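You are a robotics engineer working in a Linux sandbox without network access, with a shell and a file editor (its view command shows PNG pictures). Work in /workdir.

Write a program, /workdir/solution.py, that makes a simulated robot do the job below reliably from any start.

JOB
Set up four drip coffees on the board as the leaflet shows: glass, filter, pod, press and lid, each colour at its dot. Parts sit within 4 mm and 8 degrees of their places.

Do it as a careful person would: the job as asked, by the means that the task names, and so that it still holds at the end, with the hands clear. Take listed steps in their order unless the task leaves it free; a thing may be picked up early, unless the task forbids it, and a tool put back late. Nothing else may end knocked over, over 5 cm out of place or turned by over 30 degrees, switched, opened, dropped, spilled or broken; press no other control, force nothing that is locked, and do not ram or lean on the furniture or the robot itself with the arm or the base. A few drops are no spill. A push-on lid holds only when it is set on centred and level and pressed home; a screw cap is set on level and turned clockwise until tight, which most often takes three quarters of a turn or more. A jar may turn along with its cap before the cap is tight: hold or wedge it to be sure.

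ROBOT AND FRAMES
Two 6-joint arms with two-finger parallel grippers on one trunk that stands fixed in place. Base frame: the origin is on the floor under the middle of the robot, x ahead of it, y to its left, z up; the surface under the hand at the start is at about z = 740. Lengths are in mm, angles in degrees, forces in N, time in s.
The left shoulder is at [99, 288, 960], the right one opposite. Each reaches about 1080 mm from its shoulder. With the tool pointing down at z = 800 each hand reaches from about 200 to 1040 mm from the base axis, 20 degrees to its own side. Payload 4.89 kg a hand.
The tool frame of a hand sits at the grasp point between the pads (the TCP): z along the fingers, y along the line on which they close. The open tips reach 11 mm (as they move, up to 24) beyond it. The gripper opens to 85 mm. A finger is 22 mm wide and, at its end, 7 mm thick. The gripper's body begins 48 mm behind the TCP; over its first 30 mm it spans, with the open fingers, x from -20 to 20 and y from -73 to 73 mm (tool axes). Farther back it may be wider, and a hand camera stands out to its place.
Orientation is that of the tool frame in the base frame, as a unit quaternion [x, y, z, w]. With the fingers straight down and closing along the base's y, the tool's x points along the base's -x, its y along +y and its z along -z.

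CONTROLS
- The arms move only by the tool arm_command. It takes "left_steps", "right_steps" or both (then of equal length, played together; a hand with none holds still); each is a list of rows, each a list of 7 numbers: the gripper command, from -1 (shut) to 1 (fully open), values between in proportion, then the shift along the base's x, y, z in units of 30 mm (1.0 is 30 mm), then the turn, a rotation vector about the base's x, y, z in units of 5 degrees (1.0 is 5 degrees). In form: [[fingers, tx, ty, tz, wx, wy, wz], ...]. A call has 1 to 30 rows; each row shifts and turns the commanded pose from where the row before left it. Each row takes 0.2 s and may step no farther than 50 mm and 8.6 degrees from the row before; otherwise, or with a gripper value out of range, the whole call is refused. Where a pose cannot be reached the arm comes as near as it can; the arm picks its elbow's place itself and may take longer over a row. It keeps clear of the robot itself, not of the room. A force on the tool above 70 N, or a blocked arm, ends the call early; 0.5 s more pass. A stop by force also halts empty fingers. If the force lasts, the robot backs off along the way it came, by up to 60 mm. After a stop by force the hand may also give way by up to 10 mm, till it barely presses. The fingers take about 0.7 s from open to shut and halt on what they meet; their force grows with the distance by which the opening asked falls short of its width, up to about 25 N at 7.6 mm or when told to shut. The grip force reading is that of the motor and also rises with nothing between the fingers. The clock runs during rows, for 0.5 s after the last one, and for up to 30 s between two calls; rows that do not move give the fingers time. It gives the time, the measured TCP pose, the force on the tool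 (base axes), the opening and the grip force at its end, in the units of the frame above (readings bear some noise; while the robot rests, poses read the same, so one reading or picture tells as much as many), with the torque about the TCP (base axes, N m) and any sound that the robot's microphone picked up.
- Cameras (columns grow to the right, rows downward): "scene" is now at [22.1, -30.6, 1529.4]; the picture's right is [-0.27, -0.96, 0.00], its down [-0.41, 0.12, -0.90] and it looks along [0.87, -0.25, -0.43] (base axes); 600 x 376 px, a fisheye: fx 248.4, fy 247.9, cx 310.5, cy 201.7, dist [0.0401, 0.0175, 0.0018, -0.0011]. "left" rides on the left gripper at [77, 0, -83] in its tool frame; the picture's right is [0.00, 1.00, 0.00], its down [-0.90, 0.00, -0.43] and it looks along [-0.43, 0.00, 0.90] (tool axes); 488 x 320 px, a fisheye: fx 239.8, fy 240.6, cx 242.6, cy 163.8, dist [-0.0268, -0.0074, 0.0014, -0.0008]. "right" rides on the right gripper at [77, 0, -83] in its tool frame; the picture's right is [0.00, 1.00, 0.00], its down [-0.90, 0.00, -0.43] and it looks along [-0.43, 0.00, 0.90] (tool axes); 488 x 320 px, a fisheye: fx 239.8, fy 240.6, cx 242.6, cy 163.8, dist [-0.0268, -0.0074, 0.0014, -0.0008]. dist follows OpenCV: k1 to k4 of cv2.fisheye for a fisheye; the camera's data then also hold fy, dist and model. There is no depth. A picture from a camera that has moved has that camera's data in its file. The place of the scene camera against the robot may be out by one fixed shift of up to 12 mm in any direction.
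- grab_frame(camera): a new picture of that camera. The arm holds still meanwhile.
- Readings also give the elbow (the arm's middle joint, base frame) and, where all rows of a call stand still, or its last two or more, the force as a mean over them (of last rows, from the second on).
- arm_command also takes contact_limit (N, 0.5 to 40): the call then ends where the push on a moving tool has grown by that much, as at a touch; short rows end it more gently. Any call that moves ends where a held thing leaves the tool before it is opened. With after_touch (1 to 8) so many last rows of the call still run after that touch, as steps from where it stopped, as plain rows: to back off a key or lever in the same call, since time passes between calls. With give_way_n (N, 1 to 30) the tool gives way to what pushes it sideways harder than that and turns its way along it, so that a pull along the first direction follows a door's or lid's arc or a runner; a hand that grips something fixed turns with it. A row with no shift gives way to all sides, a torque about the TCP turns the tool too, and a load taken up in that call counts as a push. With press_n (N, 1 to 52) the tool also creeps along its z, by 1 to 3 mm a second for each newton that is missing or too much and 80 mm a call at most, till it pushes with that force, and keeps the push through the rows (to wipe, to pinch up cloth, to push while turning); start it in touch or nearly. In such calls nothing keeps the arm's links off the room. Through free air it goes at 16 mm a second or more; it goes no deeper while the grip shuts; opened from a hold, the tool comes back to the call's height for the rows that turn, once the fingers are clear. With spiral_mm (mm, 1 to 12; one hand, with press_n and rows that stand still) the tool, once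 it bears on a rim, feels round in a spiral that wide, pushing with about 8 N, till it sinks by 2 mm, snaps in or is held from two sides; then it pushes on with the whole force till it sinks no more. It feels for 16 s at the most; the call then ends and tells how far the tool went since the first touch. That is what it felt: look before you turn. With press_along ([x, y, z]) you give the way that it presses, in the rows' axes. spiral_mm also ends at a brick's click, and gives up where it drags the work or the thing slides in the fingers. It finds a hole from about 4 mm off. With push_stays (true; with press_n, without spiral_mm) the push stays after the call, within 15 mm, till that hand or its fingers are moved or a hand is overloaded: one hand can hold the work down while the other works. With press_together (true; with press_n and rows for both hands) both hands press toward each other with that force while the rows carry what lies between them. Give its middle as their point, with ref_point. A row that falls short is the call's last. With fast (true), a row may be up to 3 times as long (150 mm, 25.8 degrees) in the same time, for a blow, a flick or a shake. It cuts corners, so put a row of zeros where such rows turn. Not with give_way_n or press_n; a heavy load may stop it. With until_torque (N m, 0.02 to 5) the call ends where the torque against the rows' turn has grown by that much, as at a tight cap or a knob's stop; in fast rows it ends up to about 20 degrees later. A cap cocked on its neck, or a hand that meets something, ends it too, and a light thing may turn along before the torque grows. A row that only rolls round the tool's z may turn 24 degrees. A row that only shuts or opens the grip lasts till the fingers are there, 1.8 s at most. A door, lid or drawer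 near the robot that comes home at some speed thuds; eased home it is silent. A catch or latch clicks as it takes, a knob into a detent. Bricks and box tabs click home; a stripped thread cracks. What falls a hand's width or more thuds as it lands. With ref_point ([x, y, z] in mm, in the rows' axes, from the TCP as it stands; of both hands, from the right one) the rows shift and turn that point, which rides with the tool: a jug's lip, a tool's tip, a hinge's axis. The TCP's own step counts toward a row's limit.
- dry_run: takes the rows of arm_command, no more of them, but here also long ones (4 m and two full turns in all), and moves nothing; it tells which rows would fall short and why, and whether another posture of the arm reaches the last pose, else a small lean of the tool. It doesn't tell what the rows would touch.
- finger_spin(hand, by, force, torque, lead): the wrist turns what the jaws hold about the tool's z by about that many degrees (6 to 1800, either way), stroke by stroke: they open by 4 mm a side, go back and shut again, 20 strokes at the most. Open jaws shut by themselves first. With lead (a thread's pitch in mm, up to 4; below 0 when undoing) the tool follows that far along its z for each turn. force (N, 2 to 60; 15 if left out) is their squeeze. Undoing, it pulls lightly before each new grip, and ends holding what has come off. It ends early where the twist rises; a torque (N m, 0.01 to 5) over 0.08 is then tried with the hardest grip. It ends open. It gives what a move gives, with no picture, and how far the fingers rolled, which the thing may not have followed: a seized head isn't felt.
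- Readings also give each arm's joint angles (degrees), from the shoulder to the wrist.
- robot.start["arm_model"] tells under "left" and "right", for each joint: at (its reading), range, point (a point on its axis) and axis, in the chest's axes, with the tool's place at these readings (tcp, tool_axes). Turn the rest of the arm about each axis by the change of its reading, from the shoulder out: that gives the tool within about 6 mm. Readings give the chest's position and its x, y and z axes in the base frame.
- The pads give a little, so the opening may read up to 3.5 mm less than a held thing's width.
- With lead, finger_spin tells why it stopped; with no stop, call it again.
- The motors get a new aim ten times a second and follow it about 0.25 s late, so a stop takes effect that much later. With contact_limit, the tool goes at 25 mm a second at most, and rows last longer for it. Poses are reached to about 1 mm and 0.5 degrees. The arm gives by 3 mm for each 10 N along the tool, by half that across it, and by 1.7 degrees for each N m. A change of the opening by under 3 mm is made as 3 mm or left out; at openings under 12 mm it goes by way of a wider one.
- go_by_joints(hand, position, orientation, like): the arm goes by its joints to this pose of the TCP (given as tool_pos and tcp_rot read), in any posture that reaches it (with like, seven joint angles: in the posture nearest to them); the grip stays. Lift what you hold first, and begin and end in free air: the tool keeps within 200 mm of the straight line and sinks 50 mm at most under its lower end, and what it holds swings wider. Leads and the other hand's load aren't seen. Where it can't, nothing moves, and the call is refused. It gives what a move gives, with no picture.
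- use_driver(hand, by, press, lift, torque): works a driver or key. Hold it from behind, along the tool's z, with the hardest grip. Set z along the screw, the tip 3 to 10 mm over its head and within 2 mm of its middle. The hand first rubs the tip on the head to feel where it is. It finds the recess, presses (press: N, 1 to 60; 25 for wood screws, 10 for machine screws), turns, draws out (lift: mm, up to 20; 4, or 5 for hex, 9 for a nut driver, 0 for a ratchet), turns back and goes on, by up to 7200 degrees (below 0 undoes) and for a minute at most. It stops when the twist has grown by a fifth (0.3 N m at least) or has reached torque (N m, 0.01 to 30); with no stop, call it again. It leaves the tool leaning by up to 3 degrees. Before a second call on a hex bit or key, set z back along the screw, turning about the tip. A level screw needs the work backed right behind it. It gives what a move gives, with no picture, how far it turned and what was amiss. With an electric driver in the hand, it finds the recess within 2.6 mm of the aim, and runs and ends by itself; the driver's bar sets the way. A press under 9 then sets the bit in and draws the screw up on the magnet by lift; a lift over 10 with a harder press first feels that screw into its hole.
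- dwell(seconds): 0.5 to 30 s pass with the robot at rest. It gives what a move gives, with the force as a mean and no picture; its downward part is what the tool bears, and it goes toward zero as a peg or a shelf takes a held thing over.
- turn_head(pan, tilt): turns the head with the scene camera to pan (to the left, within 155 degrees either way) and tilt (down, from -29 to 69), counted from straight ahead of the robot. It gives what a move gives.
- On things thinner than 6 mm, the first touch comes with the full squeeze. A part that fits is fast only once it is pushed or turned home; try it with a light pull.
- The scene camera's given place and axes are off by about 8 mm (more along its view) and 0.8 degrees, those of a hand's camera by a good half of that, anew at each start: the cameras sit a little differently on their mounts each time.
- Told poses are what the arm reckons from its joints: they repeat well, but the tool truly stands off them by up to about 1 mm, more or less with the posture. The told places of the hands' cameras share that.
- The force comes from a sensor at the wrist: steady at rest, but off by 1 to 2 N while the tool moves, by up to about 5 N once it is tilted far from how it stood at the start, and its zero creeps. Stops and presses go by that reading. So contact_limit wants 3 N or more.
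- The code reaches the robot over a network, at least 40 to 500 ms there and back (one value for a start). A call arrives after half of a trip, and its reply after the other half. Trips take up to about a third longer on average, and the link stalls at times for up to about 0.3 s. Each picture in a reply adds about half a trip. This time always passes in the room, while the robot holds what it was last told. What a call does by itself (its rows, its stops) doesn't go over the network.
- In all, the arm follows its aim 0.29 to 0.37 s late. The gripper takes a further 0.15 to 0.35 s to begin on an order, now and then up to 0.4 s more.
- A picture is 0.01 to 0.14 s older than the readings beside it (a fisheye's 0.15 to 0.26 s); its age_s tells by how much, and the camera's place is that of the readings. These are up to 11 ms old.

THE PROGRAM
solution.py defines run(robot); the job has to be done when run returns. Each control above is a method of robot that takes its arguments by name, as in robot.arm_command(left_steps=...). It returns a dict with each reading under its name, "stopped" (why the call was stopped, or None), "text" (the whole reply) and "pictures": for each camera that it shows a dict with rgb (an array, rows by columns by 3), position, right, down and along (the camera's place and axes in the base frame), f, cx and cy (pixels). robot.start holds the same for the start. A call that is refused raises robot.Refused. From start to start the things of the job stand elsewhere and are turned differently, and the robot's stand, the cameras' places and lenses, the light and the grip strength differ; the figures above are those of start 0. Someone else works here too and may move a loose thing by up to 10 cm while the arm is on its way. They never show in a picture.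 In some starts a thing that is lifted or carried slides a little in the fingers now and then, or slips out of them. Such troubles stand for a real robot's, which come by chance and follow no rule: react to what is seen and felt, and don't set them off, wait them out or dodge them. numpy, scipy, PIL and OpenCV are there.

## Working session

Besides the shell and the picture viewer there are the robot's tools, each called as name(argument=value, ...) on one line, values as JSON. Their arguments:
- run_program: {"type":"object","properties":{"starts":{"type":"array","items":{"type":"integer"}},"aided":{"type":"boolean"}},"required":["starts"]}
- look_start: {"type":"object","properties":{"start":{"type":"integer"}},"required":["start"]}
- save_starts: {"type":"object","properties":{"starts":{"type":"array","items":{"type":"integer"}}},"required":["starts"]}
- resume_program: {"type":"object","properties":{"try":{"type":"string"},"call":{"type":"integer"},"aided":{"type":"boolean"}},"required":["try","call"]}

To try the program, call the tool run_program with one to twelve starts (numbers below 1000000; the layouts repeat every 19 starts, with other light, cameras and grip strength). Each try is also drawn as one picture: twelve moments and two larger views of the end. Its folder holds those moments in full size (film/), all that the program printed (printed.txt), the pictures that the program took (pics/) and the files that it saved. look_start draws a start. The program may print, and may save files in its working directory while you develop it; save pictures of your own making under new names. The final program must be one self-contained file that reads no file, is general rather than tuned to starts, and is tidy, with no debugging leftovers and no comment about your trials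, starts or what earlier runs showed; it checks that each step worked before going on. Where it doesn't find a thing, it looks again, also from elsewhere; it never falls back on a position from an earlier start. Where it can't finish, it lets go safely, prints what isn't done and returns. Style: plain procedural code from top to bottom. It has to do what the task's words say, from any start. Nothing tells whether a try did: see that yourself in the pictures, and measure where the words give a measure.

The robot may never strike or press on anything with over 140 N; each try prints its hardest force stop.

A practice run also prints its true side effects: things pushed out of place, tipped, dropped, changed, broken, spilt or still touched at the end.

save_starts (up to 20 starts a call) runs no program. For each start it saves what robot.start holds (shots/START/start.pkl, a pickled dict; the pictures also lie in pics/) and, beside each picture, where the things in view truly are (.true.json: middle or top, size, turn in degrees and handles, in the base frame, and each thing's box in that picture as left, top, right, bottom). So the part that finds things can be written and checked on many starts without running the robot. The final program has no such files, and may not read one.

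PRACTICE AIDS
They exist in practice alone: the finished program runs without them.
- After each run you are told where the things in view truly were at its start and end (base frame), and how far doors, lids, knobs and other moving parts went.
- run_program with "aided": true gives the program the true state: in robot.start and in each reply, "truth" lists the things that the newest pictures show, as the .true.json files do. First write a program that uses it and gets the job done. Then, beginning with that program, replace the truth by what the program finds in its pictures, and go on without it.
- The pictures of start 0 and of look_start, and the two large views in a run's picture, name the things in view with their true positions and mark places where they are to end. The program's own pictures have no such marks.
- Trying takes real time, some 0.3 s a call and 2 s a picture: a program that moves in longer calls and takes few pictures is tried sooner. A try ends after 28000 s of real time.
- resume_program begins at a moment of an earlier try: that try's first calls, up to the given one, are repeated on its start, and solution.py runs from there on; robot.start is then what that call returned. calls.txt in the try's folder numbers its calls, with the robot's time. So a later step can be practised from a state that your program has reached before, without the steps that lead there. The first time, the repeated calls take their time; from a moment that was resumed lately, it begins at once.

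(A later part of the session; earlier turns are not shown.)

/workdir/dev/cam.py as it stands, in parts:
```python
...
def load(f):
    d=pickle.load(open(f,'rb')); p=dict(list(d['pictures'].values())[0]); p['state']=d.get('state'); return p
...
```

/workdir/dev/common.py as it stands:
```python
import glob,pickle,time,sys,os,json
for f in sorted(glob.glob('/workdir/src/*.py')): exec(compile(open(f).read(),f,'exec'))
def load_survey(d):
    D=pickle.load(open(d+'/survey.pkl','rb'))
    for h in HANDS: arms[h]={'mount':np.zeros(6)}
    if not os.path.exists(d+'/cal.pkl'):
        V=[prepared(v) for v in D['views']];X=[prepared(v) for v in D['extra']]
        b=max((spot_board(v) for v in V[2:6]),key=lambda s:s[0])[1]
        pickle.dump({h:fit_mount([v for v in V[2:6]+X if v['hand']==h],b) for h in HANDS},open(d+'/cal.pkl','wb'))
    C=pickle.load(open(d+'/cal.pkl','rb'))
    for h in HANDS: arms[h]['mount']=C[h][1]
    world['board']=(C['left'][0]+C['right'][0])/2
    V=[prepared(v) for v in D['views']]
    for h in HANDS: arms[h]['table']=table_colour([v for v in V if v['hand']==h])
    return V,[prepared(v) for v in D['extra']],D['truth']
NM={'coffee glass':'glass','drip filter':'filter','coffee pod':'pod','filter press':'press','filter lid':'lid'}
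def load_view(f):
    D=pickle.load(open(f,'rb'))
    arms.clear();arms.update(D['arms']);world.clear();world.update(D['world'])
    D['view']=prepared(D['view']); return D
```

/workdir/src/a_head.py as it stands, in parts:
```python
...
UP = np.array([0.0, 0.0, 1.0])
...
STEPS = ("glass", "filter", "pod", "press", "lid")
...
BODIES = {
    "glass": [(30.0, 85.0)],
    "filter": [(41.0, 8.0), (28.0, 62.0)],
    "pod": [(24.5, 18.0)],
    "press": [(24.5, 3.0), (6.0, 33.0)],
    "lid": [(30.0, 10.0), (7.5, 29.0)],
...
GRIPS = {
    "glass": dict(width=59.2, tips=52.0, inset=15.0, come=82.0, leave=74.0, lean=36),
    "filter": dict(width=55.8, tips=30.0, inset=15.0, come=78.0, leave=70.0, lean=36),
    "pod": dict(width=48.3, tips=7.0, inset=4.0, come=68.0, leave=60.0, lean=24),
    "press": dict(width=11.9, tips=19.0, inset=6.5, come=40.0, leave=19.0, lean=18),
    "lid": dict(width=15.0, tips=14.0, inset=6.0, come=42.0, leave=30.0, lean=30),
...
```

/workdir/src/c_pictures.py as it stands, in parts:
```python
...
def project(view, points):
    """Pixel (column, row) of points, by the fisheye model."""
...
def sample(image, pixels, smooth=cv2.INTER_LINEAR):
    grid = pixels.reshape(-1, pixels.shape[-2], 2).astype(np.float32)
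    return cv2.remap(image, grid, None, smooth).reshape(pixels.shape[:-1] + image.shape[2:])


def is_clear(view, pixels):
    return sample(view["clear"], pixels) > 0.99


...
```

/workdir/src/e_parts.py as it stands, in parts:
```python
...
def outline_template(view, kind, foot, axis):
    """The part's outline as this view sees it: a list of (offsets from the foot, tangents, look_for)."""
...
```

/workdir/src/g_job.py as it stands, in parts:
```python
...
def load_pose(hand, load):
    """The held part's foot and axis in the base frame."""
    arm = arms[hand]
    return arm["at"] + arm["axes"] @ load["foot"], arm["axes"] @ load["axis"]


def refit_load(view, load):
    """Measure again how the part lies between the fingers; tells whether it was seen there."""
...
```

View /workdir/runs/008_start110/film.png

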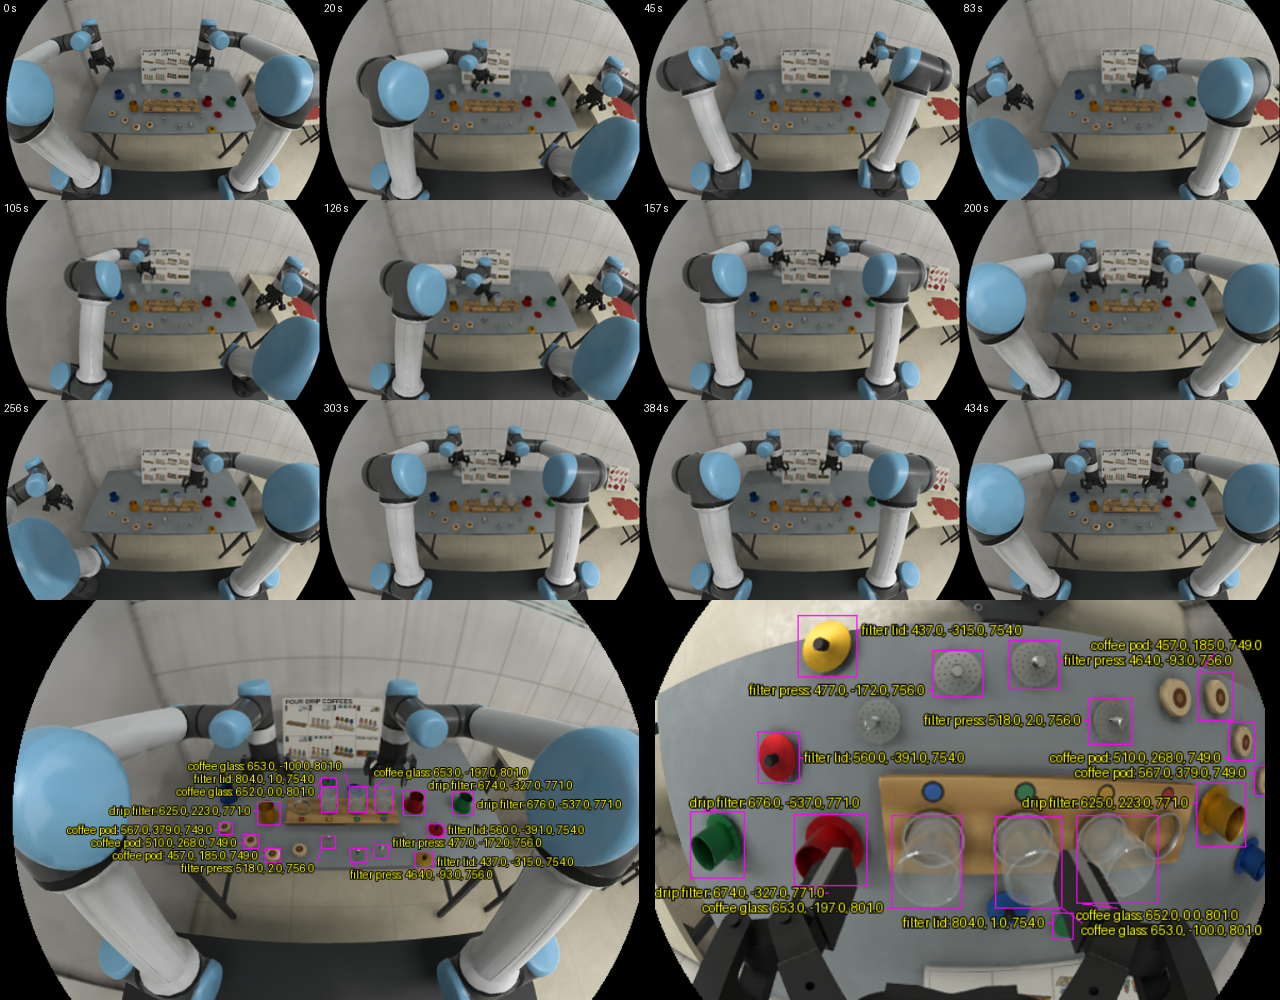

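```bash
cd /workdir; for s in 105 110; do grep -B13 -A2 'held thing left' runs/008_start$s/log.txt | cut -c1-190; echo; done; for s in 105 106; do grep -B7 '^> survey' runs/008_start$s/log.txt | grep -v 'fit_mount\|find_board' | cut -c1-200 | sed -n '5,14p'; echo; done
cat > dev/moves.py <<'EOF'
exec(open('/workdir/dev/common.py').read())
for d in sys.argv[1:]:
    last={}
    for f in sorted(glob.glob(d+'/v*.pkl')):
        D=pickle.load(open(f,'rb'))
        if not last: print(d,D['truth'][0].keys())
        for t in D['truth'] or []:
            c=np.array(t['centre']); L=last.setdefault(t['name'],[])
            if c[2]<795 and not any(np.linalg.norm(c-x)<3 for x in L):
                if int(f[-8:-4])>29: print('  ',f[-8:-4],D['caller'],t['name'],c,t.get('tilt'),'tool',D['view']['tool'].round())
                L.append(c)
EOF
python3 dev/moves.py runs/008_*
```

```text
 look view334 put glass[752, 1, 801] filter[752, 1, 867] pod[753, 1, 854] press[753, 2, 880]
put  -> True
next_carry (lid (0 1 2 3)) -> {cost:9.58 hand:left part:{kind:lid colour:blue foot:[920.0,18.0,740.0] score:0.87} take:yl(-53,24.0) put:yl(-30,24.0) slot:0}
> take ( left {kind:lid colour:blue foot:[920.0,18.0,740.0] score:0.87} yl(-53,24.0))
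   #335 t596 l n7 at[915.3,23.8,935.3] o42.0 F[-0.100,-0.300,0.300] 
   #336 t597 l n2 at[915.3,23.9,856.6] o42.0 F[-0.400,-0.900,0.600] 
 look view337 take 
 fit_part (view337 lid [920.0,18.0,740.0] [0.000,0.000,1.000] (5 5 0 0 0 0) (7 4 3 2)) -> ([919.5,19.1,740.0] [0.000,0.000,1.000] 0.85)
   #338 t598 l n1 at[914.6,25.0,831.6] o42.0 F[0.200,-0.900,0.500] 
   #339 t601 l n11 at[914.8,25.1,781.9] o42.0 F[-0.400,-0.600,0.900] G 
   #340 t603 l n1 at[914.7,25.1,782.1] o14.7 F[-0.400,-0.600,1.300] 
take  -> {kind:lid foot:[10.0,-0.0,41.6] axis:[-0.404,0.000,-0.915]}
> put ( left {kind:lid colour:blue foot:[919.5,19.1,740.0] score:0.87} {kind:lid foot:[10.0,-0.0,41.6] axis:[-0.404,0.000,-0.915]} yl(-30,24.0) 0)
   #341 t605 l n7 at[914.6,24.7,944.5] o0.0 F[-0.400,-0.900,0.500] STOP stopped in row 7 (left hand): the held thing left the tool; the commanded pose is now the measured one
put  -> False
> survey ()

   #62 t131 l n1 at[653.1,-1.7,900.7] o85.2 F[-0.400,0.000,-0.900] 
 look view63 put glass[652, 0, 801]
put  -> True
next_carry (glass (0 3)) -> {cost:1.04 hand:left part:{kind:glass colour:plain foot:[782.0,252.0,740.0] score:0.73} take:yl(-0,0.0) put:yl(-38,0.0) slot:3}
> take ( left {kind:glass colour:plain foot:[782.0,252.0,740.0] score:0.73} yl(-0,0.0))
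   #64 t134 l n7 at[782.1,251.1,886.7] o82.0 F[0.300,-0.700,-0.300] 
 look view65 take glass[782, 254, 783]
 fit_part (view65 glass [782.0,252.0,740.0] [0.000,0.000,1.000] (5 5 0 0 0 0) (7 4 3 2)) -> ([782.1,253.1,740.0] [0.000,0.000,1.000] 0.90)
   #66 t136 l n1 at[782.3,252.5,861.7] o82.0 F[0.100,0.000,0.600] 
   #67 t139 l n11 at[782.4,252.1,811.5] o82.0 F[0.200,-0.600,0.400] G 
   #68 t141 l n1 at[782.3,252.1,811.6] o59.2 F[-0.500,-1.100,0.700] 
take  -> {kind:glass foot:[0.5,0.0,71.6] axis:[-0.004,-0.000,-1.000]}
> put ( left {kind:glass colour:plain foot:[782.1,253.1,740.0] score:0.73} {kind:glass foot:[0.5,0.0,71.6] axis:[-0.004,-0.000,-1.000]} yl(-38,0.0) 3)
   #69 t143 l n4 at[781.8,252.2,918.5] o43.6 F[0.300,-0.400,-0.500] STOP stopped in row 4 (left hand): the held thing left the tool; the commanded pose is now the measured one
put  -> False
> survey ()

--
 look view151 take filter[783, 368, 771]
 fit_part (view151 filter [784.0,368.0,740.0] [0.000,0.000,1.000] (5 5 0 0 0 0) (7 4 3 2)) -> ([783.5,368.3,740.0] [0.000,0.000,1.000] 0.64)
   #152 t284 l n1 at[784.1,367.6,840.2] o78.3 F[-0.300,-0.100,0.000] 
   #153 t287 l n11 at[784.5,367.5,791.1] o78.3 F[-0.300,0.200,0.100] G 
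   #154 t289 l n1 at[784.4,367.5,791.2] o0.0 F[-0.200,0.300,-0.100] 
   #155 t290 l n1 at[784.4,367.5,791.2] o78.9 F[-0.100,0.000,0.300] 
take  -> None
> survey ()
--

--
 look view49 take glass[861, -465, 783]
 fit_part (view49 glass [862.0,-466.0,740.0] [0.000,0.000,1.000] (5 5 0 0 0 0) (7 4 3 2)) -> ([861.4,-465.7,740.0] [0.000,0.000,1.000] 0.82)
   #50 t102 r n1 at[862.9,-464.0,861.7] o82.3 F[0.300,-0.700,-0.100] 
   #51 t105 r n11 at[863.1,-464.2,812.8] o82.3 F[0.100,0.200,0.000] G 
   #52 t107 r n1 at[863.1,-464.1,812.9] o0.0 F[-0.100,0.200,0.500] 
   #53 t109 r n1 at[863.1,-464.1,812.9] o81.9 F[-0.100,0.000,0.100] 
take  -> None
> survey ()

runs/008_start105 dict_keys(['name', 'centre', 'size', 'yaw', 'tilt', 'foot_top_z'])
   0159 look_from drip filter [732. 367. 771.] 0 tool [570. 459. 966.]
runs/008_start106 dict_keys(['name', 'centre', 'size', 'yaw', 'tilt', 'foot_top_z'])
   0057 look_from coffee glass [ 779. -419.  783.] 0 tool [569. 460. 965.]
runs/008_start107 dict_keys(['name', 'centre', 'size', 'yaw', 'tilt', 'foot_top_z'])
runs/008_start108 dict_keys(['name', 'centre', 'size', 'yaw', 'tilt', 'foot_top_z'])
runs/008_start109 dict_keys(['name', 'centre', 'size', 'yaw', 'tilt', 'foot_top_z'])
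runs/008_start110 dict_keys(['name', 'centre', 'size', 'yaw', 'tilt', 'foot_top_z'])
   0072 look_from coffee glass [1026.  243.  769.] 88 tool [570. 460. 966.]
```

```bash
cd /workdir; grep -h '^ lower' runs/008_*/log.txt | sed 's/.*kind:\([a-z]*\) .*) -> /\1 /' | sort | awk '{a[$1]=a[$1]" "sprintf("%.1f",$2-740)} END{for(k in a)print k,a[k]}'
cat > dev/t_hand.py <<'EOF'
exec(open('/workdir/dev/common.py').read())
np.set_printoptions(precision=1,suppress=True,linewidth=200)
MID={'glass':42.6,'filter':31,'pod':9,'press':16.3,'lid':14.3}
def cases(dirs,caller):
    for d in dirs:
        for f in sorted(glob.glob(d+'/v*.pkl')):
            if pickle.load(open(f,'rb'))['caller']==caller: yield f,load_view(f)
if __name__=='__main__' and len(sys.argv)>1:
  R={}
  for f,D in cases(sys.argv[1:],'put'):
    v=D['view']; load=D['loc']['load']; k=load['kind']
    if abs(v['opening']-GRIPS[k]['width'])>4: continue
    foot,axis=load_pose(v['hand'],load); mid=foot+MID[k]*axis
    T=[t for t in D['truth'] if NM[t['name']]==k and np.linalg.norm(t['centre']-mid)<30]
    l2=dict(load); ok=refit_load(v,l2); f2,a2=load_pose(v['hand'],l2); m2=f2+MID[k]*a2
    ax=v['axes']
    R.setdefault(k,[]).append('%s lean%3.0f true %s t%s | fit %s t%.1f %s'%(f[-13:-4],np.degrees(np.arcsin(-ax[2,0])),(T[0]['centre']-mid)@ax if T else '-',T[0]['tilt'] if T else '-',(m2-mid)@ax,np.degrees(np.cross(axis,a2)@ax[:,1]),'' if ok else 'FAIL'))
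  for k in R: print(k);print('\n'.join(R[k]))
EOF
python3 dev/t_hand.py runs/008_*
```

```text
press  122.8 122.8 122.9 122.9 122.9 123.0 123.0 123.0 123.1 123.1 123.1 123.1 123.2 123.2 124.2 125.3
pod  149.5 149.6 149.6 149.7 149.7 149.8 149.8 150.0 150.1 150.1 150.1 150.1 150.1 150.3 150.6 151.2
lid  150.0 150.8 150.9 151.0 151.0 151.2 151.2 151.2 151.2 151.3 151.4 151.4 151.4 151.5 152.2 152.7
glass  17.7 17.8 17.9 17.9 17.9 18.0 18.0 18.0 18.0 18.1 18.1 18.1 18.1 18.2 18.2 18.3 18.3 18.4 19.1 23.9 24.0 24.0 24.1
filter  95.9 95.9 96.0 96.0 96.0 96.0 96.1 96.1 96.1 96.1 96.1 96.2 96.2 96.2 96.3 96.4
glass
105/v0038 lean 18 true [-0.2  0.4 -0.8] t0 | fit [-0.1  0.1 -3.8] t-1.0 
105/v0055 lean  6 true [ 0.9  0.4 -0.2] t0 | fit [ 1.7 -0.5 -3.1] t-0.4 
105/v0072 lean  6 true [ 1.1 -0.1 -0.3] t0 | fit [ 1.5  0.1 -3.5] t0.1 
105/v0089 lean  6 true [-1.3  0.3  0.3] t1 | fit [-1.2 -0.  -0.6] t0.6 
106/v0038 lean  0 true [ 0.7 -0.1 -0.5] t0 | fit [-0.4 -0.  -2.6] t1.0 
106/v0082 lean  0 true [0.4 0.3 0.2] t0 | fit [ 0.4  0.2 -1.2] t-0.2 
106/v0098 lean -0 true [0.5 0.5 0.4] t0 | fit [ 0.1  0.  -1. ] t0.2 
106/v0115 lean  0 true [1.  0.4 0.1] t0 | fit [-0.7 -0.1 -1.2] t1.4 
107/v0038 lean  6 true [-0.5 -0.1  0.8] t0 | fit [ 0.2  0.2 -2.3] t0.2 
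107/v0055 lean  0 true [-0.2  1.3  1.2] t0 | fit [ 2.2  0.2 -6.7] t-0.9 
107/v0072 lean -0 true [-0.7  0.2  0.1] t0 | fit [ 0.1 -0.  -1.4] t-0.4 
107/v0089 lean  0 true [-0.2  0.6 -0. ] t0 | fit [-0.1 -0.1 -0.7] t-0.1 
108/v0038 lean  0 true [ 1.1  0.6 -0.5] t0 | fit [ 0.7  0.1 -3.7] t0.7 
108/v0055 lean  0 true [-1.2 -0.6 -0.3] t0 | fit [-0.3  1.1 -1.1] t0.6 
108/v0071 lean  0 true [-0.9 -0.8  0. ] t0 | fit [-0.2  0.9 -1.6] t0.6 
108/v0088 lean -0 true [ 0.3  0.1 -0.1] t0 | fit [-0.1  0.2 -3.1] t1.0 
109/v0038 lean 12 true [ 1.7 -0.2  5.4] t1 | fit [ 3.3  0.3 -0.5] t-1.3 
109/v0045 lean 12 true [2.7 0.  5.6] t1 | fit [ 3.2  0.1 -0.4] t-1.4 
109/v0052 lean 12 true [ 2.6 -0.9  5.5] t1 | fit [3.3 0.1 0. ] t-1.2 
109/v0059 lean 12 true [ 2.4 -0.5  5.6] t1 | fit [ 3.6  0.6 -0.2] t-1.3 
110/v0038 lean  6 true [ 0.1 -0.2 -0.2] t0 | fit [ 0.2 -0.1 -1.7] t0.2 
110/v0055 lean -0 true [0.7 0.3 0.9] t0 | fit [ 0.2 -0.2 -0.6] t1.1 
110/v0141 lean -0 true [-0.6 -0.5  0.3] t0 | fit [-0.   0.1 -0.6] t-0.5 
filter
105/v0106 lean 24 true [-0.4  0.2 -0.2] t0 | fit [-0.5 -0.5  0.5] t0.5 
105/v0123 lean 12 true - t- | fit [ 0.2  0.  -0.3] t0.2 
105/v0140 lean  0 true [ 1.   0.2 -0.6] t0 | fit [ 1.1 -0.6 -0.2] t-0.6 
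105/v0184 lean -1 true [ 0.1  0.  -0.2] t0 | fit [-1.5  0.7  0.4] t-0.3 
106/v0132 lean 12 true - t- | fit [-0.3 -0.1 -1.5] t0.2 
106/v0149 lean -0 true [ 0.4 -0.2 -0.4] t0 | fit [-0.6  0.  -0.1] t-1.3 
106/v0166 lean -0 true [ 0.9  1.2 -0.5] t0 | fit [ 0.   0.3 -0.5] t-0.7 
106/v0183 lean -0 true [ 0.9 -0.3  0.4] t0 | fit [-0.6 -0.  -0.6] t0.1 
107/v0106 lean -0 true - t- | fit [-0.1  0.1 -0.5] t-0.3 
107/v0123 lean  0 true [-0.3  0.7 -0.3] t0 | fit [-1.1 -0.1  0.5] t-0.9 
107/v0140 lean  0 true [ 0.2  1.  -0.1] t0 | fit [-0.2  0.  -0.2] t-0.6 
107/v0157 lean  0 true [-1.1  0.5  0.1] t0 | fit [-0.8  0.3 -0.2] t-0.2 
108/v0105 lean  6 true [ 0.6 -1.   0.3] t0 | fit [ 0.6  1.  -0.3] t-0.5 
108/v0122 lean  0 true - t- | fit [ 0.5  0.4 -1.5] t0.3 
108/v0139 lean  0 true [-0.5  0.3  0.6] t0 | fit [-0.5  1.1 -0.1] t-0.3 
108/v0156 lean -0 true [ 0.6 -0.1 -0.6] t0 | fit [-0.8  0.2 -1.2] t0.4 
pod
105/v0201 lean -0 true [ 0.4  0.2 -0.7] t0 | fit [ 1.2  0.3 -2.1] t1.6 
105/v0220 lean -0 true - t- | fit [ 1.9 -0.3 -1.7] t1.6 
105/v0239 lean  0 true [0.3 0.1 0.5] t0 | fit [ 0.7  0.2 -1.5] t1.7 
105/v0257 lean -0 true [-0.  -0.5  0.6] t0 | fit [ 1.2 -0.1 -2.1] t1.9 
106/v0201 lean -0 true - t- | fit [ 1.6  0.4 -2.2] t1.0 
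106/v0220 lean  0 true [ 0.6 -0.3  0.4] t0 | fit [-0.2  0.1 -1.6] t1.5 
106/v0238 lean  0 true [ 0.1  1.  -0. ] t0 | fit [-0.2  0.3 -1.9] t1.1 
106/v0256 lean  0 true [ 0.7 -0.3  0.2] t0 | fit [-0.  -0.5 -1.5] t1.7 
107/v0174 lean -0 true [-0.3  0.2 -0.4] t0 | fit [ 0.6  0.3 -1.3] t1.4 
107/v0192 lean -0 true - t- | fit [ 0.4  0.1 -1. ] t1.1 
107/v0210 lean -0 true [-0.2  0.7  0.4] t0 | fit [ 0.5  0.2 -1.4] t1.3 
107/v0229 lean -0 true [0.1 0.4 0.8] t0 | fit [ 1.4 -0.  -1.4] t1.2 
108/v0173 lean -0 true [0.8 0.6 0. ] t0 | fit [ 0.7  0.4 -2.2] t1.1 
108/v0191 lean -1 true [-0.1  0.4 -0.8] t0 | fit [-2.5 -0.2  5.6] t12.0 
108/v0210 lean  0 true - t- | fit [ 0.8  0.6 -1.7] t1.7 
108/v0228 lean  0 true [-0.9 -1.   0.2] t0 | fit [ 0.6  0.8 -1.4] t1.5 
press
105/v0275 lean -0 true [1.2 0.5 0.7] t0 | fit [ 2.8  0.5 -1.8] t-2.3 
105/v0292 lean  0 true [ 1.4  0.8 -0.3] t0 | fit [ 2.2  0.5 -1.2] t-2.0 
105/v0309 lean -0 true - t- | fit [ 2.3 -0.4 -0.2] t-1.5 
105/v0326 lean -0 true [ 1.3 -0.5 -0.6] t0 | fit [ 2.4  0.3 -1.4] t-2.0 
106/v0274 lean  0 true [1.3 0.1 1.1] t0 | fit [ 1.  -0.1 -0.9] t-1.5 
106/v0291 lean -0 true [ 2.4 -0.1  0.2] t0 | fit [3.  0.3 0.1] t0.3 
106/v0308 lean  0 true [ 1.8 -0.   1.7] t0 | fit [2.6 0.3 0.9] t-0.6 
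106/v0325 lean  0 true - t- | fit [1.6 0.1 0.9] t0.3 
107/v0247 lean -0 true [1.6 1.  0.2] t0 | fit [ 2.9  0.5 -1.6] t-1.1 
107/v0264 lean -0 true - t- | fit [ 2.  -0.2  0. ] t-1.1 
107/v0281 lean  0 true [0.1 0.1 0.4] t0 | fit [ 1.1  0.4 -0.7] t-0.8 
107/v0298 lean  0 true [-0.  -0.   0.1] t0 | fit [ 1.7  0.3 -1.2] t-1.3 
108/v0246 lean -0 true [ 0.9  0.4 -0.8] t0 | fit [ 1.5  0.  -1.8] t-1.8 
108/v0263 lean -0 true [0.5 0.4 0.2] t0 | fit [ 1.2  0.2 -1.9] t-1.0 
108/v0280 lean  0 true - t- | fit [ 2.1  0.7 -0.7] t-1.0 
108/v0297 lean  0 true [-0.2 -0.7  0.1] t0 | fit [ 1.8  0.9 -2.3] t-1.0 
lid
105/v0371 lean 24 true - t- | fit [-0.7  0.1 -0.7] t-3.0 
105/v0389 lean 18 true [-0.   0.2 -2.4] t1 | fit [-1.5 -0.3 -1.6] t-5.9 
105/v0407 lean 12 true [ 1.4  0.  -0.5] t0 | fit [ 0.5  0.  -1.4] t-2.6 
105/v0425 lean  6 true [ 0.3  0.4 -1.1] t0 | fit [ 0.3  0.1 -0.7] t-0.4 
106/v0342 lean -0 true [ 1.2 -0.  -0.6] t0 | fit [0.1 0.3 0.3] t-2.0 
106/v0359 lean  0 true [ 0.6  0.3 -0.2] t0 | fit [0.  0.5 1.3] t6.6 
106/v0376 lean  6 true - t- | fit [-0.4  0.4 -0.6] t-2.8 
106/v0393 lean -0 true [ 0.8  0.5 -0.1] t0 | fit [-0.1  0.3 -0.5] t-2.6 
107/v0316 lean  0 true [ 1.5  0.3 -0.2] t0 | fit [ 0.1 -0.8  0.2] t-2.3 
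107/v0333 lean  0 true [0.6 1.4 0.2] t0 | fit [ 0.9  0.1 -0.9] t5.8 
107/v0350 lean  0 true - t- | fit [-0.5  0.2  1.5] t2.8 
107/v0368 lean -0 true [ 0.6  0.3 -0.2] t0 | fit [ 0.7 -0.2 -2.1] t-1.1 
108/v0314 lean  6 true [-0.9  0.2  0.1] t0 | fit [-0.6  1.1 -0.7] t-2.1 
108/v0331 lean  0 true [ 0.1 -0.1  0.5] t0 | fit [0.5 1.4 1.3] t6.5 
108/v0348 lean  0 true - t- | fit [ 0.3  1.1 -0.4] t-2.0 
108/v0366 lean  0 true [ 0.6 -0.3  0.1] t0 | fit [ 0.  -0.1 -1.9] t-1.7 
```

```bash
cd /workdir; cat >> dev/common.py <<'EOF'
def overlay(view,curves,box=None,scale=4,colour=(255,0,255)):
    """curves: list of point arrays; box: centre point and half size in px"""
    c,h=box; c=np.round(project(view,c)).astype(int); x0,y0=c[0]-h,c[1]-h
    im=cv2.copyMakeBorder(view['rgb'],300,300,300,300,cv2.BORDER_CONSTANT)[y0+300:y0+300+2*h,x0+300:x0+300+2*h]
    im=cv2.resize(im,None,fx=scale,fy=scale,interpolation=cv2.INTER_CUBIC)
    for P in curves:
        for p in project(view,P): cv2.circle(im,(int(round((p[0]-x0+.5)*scale-.5)),int(round((p[1]-y0+.5)*scale-.5))),1,colour,-1)
    return im
def tmpl(view,kind,foot,axis,every=2): return [(foot+o)[::every] for o,_,_ in outline_template(view,kind,foot,axis)]
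def save_grid(ims,cols,name='view/a.png'):
    h=max(i.shape[0] for i in ims);w=max(i.shape[1] for i in ims)
    M=np.zeros(((len(ims)+cols-1)//cols*h,cols*w,3),np.uint8)
    for k,i in enumerate(ims): M[k//cols*h:k//cols*h+i.shape[0],k%cols*w:k%cols*w+i.shape[1]]=i
    cv2.imwrite(name,M[...,::-1])
EOF
cat > /tmp/t.py <<'EOF'
exec(open('/workdir/dev/common.py').read())
ims=[]
for f in ['107/v0055','109/v0038','106/v0149','108/v0191','106/v0274','107/v0333']:
    D=load_view('runs/008_start%s.pkl'%f);v=D['view'];l=D['loc']['load'];foot,axis=load_pose(v['hand'],l);k=l['kind']
    h,s={'glass':(128,2),'filter':(128,2)}.get(k,(85,3))
    ims.append(overlay(v,tmpl(v,k,foot,axis),(foot+axis*BODIES[k][-1][1]*.6,h),s))
save_grid(ims,3)
EOF
python3 /tmp/t.py
```

```text
(no output)
```

View /workdir/view/a.png

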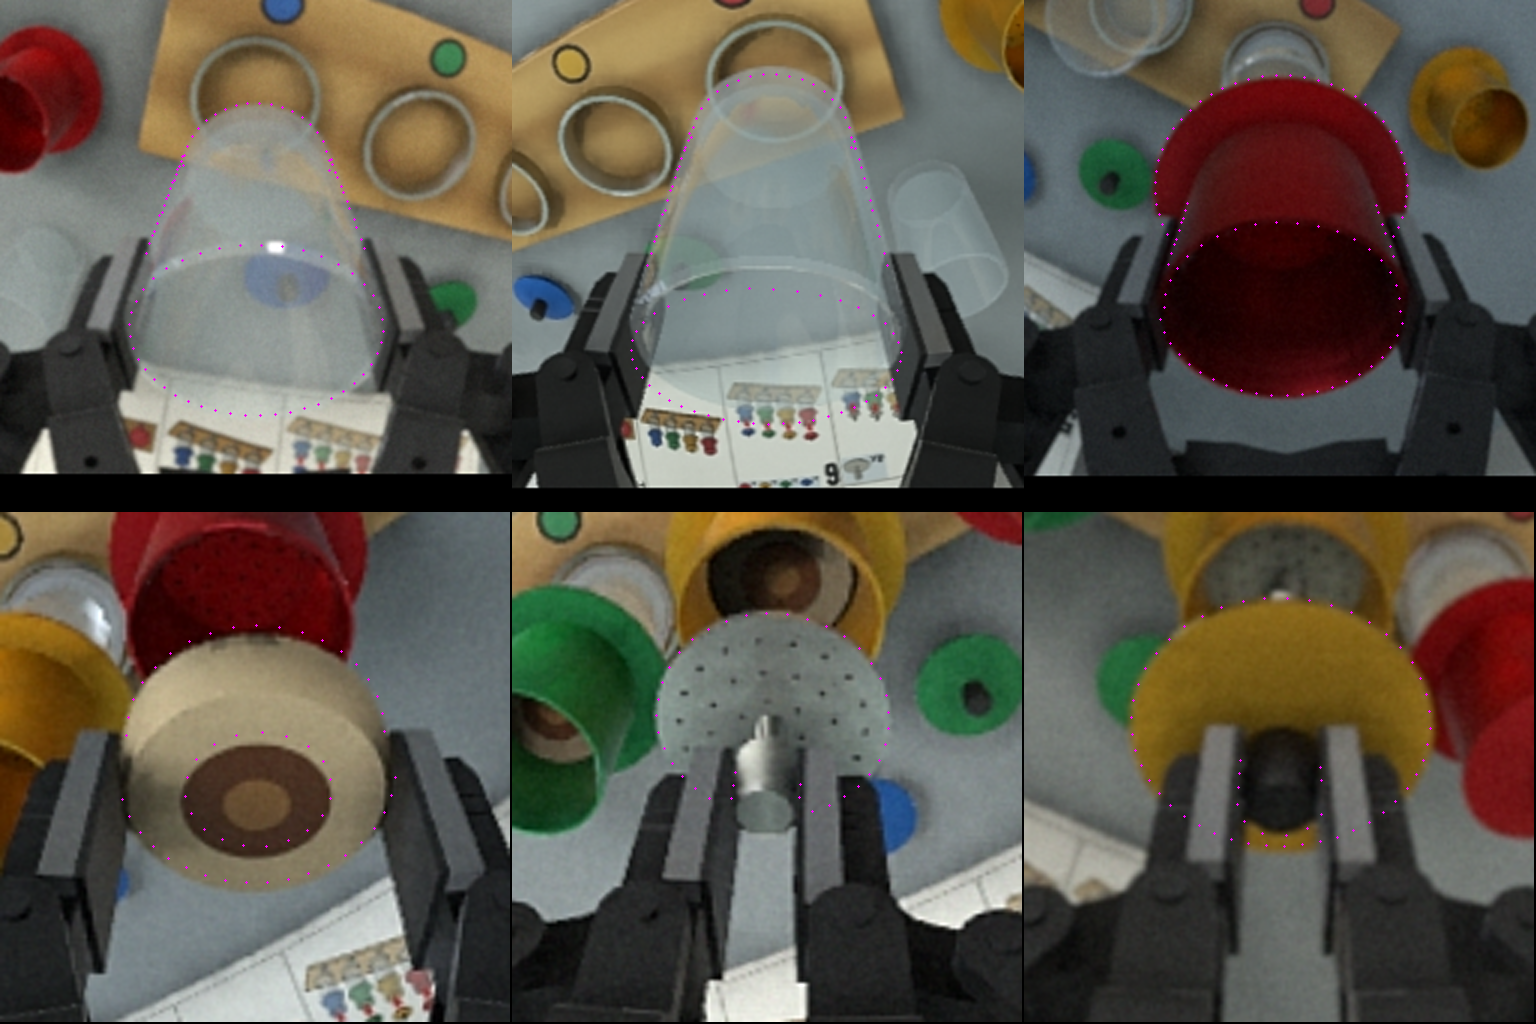

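```bash
cd /workdir; cat > dev/evid.py <<'EOF'
exec(open('/workdir/dev/common.py').read())
MID={'glass':42.6,'filter':31,'pod':9,'press':16.3,'lid':14.3}
S={k:[] for k in STEPS}
for f in sorted(glob.glob('runs/008_*/v*.pkl')):
    if '109' in f or pickle.load(open(f,'rb'))['caller'] not in('put','take'): continue
    D=load_view(f); v=D['view']; k=D['loc']['kind']
    if D['caller']=='put':
        if abs(v['opening']-GRIPS[k]['width'])>4: continue
        foot,axis=load_pose(v['hand'],D['loc']['load']); w='held'
    else:
        p=D['loc']['part']['foot']; T=[t for t in D['truth'] if NM[t['name']]==k and np.linalg.norm(t['centre'][:2]-p[:2])<5]
        if not T: continue
        foot,axis,w=np.append(T[0]['centre'][:2],740.),UP,'hover'
    S[k].append((w,v,foot,axis))
ims=[]
for k in STEPS:
    rs=np.arange(2,45,.25); zs=np.arange(-4,BODIES[k][-1][1]+6,.25)
    E={}
    for w,v,foot,axis in S[k]:
        img=cv2.GaussianBlur(v['log'],(0,0),.7); gx=cv2.Sobel(img,-1,1,0,scale=.125);gy=cv2.Sobel(img,-1,0,1,scale=.125)
        eye=v['origin']-foot; t=eye-(eye@axis)*axis; t/=np.linalg.norm(t); u=np.cross(axis,t)
        for a in np.radians(np.arange(-175,180,10)):
            out=np.cos(a)*t+np.sin(a)*u
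            P=foot+rs[None,:,None]*out+zs[:,None,None]*axis
            px=project(v,P); d=project(v,P+np.cross(axis,out)*.5)-px; d/=np.linalg.norm(d,axis=2)[...,None]
            X,Y=sample(gx,px),sample(gy,px)
            n=np.linalg.norm(-X*d[...,1:]+Y*d[...,:1],axis=2); al=np.linalg.norm(X*d[...,:1]+Y*d[...,1:],axis=2)
            c=is_clear(v,px); e=E.setdefault('near' if abs(a)<np.pi/2 else 'far',[0,0])
            e[0]=e[0]+c*(n/(n+.04)-al/(al+.04)); e[1]=e[1]+c
    col=[]
    for half in ('near','far'):
        m=E[half][0]/(E[half][1]+20)
        pk=np.argwhere((m==maximum_filter(m,9))&(m>.12)); pk=sorted(pk,key=lambda p:-m[tuple(p)])[:7]
        print(k,half,' '.join('(r%.1f z%.1f %.2f)'%(rs[j],zs[i],m[i,j]) for i,j in pk))
        im=cv2.applyColorMap(np.uint8(np.clip(m*450,0,255)),cv2.COLORMAP_INFERNO)[::-1,:,::-1].copy()
        for z in range(0,90,10): im[np.clip(len(zs)-1-int((z+4)*4),0,None),:8]=255
        for r in range(10,45,10): im[-8:,(r-2)*4]=255
        ims.append(im)
save_grid([np.hstack(ims[:2]),np.hstack(ims[2:4]),np.vstack([np.hstack(ims[i:i+2]) for i in (4,6,8)])],3)
im=cv2.imread('view/a.png');cv2.imwrite('view/a.png',cv2.resize(im,None,fx=1.4,fy=1.4))
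EOF
python3 dev/evid.py
```

```text
glass near (r27.8 z4.0 0.33) (r28.5 z88.5 0.29) (r30.0 z86.0 0.26) (r25.2 z78.8 0.23) (r24.8 z10.2 0.22) (r28.0 z22.0 0.21) (r28.5 z27.2 0.20)
glass far (r30.0 z85.8 0.34) (r25.2 z9.2 0.13) (r23.2 z13.8 0.12)
filter near (r40.5 z7.8 0.55) (r27.5 z63.2 0.40) (r28.8 z12.8 0.35) (r44.2 z26.2 0.24) (r32.8 z14.5 0.20) (r32.0 z6.5 0.20) (r32.0 z10.2 0.20)
filter far (r28.5 z62.0 0.56) (r36.5 z50.5 0.25) (r44.8 z37.2 0.22) (r40.5 z40.8 0.22) (r38.2 z43.5 0.21) (r36.2 z46.8 0.21) (r40.5 z53.2 0.19)
pod near (r12.8 z19.8 0.59) (r5.2 z18.8 0.49) (r24.0 z4.5 0.44) (r21.8 z18.5 0.35) (r27.8 z-2.2 0.13) (r27.8 z0.5 0.13)
pod far (r12.8 z19.2 0.59) (r5.8 z19.2 0.51) (r22.8 z18.0 0.51) (r33.2 z-2.0 0.25) (r29.5 z3.2 0.23) (r28.2 z22.0 0.18) (r30.2 z16.2 0.17)
press near (r24.5 z1.5 0.33) (r28.0 z11.8 0.22) (r27.2 z9.2 0.22) (r6.5 z35.0 0.19) (r3.8 z32.8 0.18) (r8.5 z6.2 0.18) (r7.8 z3.2 0.17)
press far (r6.5 z30.5 0.25) (r25.2 z2.0 0.22) (r4.5 z33.5 0.22) (r23.8 z6.2 0.21) (r23.0 z9.5 0.20) (r21.8 z12.0 0.19) (r18.5 z17.0 0.19)
lid near (r29.8 z8.8 0.48) (r7.5 z14.5 0.40) (r10.8 z12.2 0.20) (r5.2 z29.0 0.19) (r2.5 z20.2 0.17) (r34.8 z7.0 0.16) (r34.2 z32.8 0.12)
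lid far (r29.5 z9.2 0.55) (r7.2 z28.2 0.39) (r12.8 z27.2 0.20) (r16.2 z23.5 0.19) (r36.2 z9.2 0.19) (r32.8 z16.8 0.18) (r34.8 z13.8 0.18)
```

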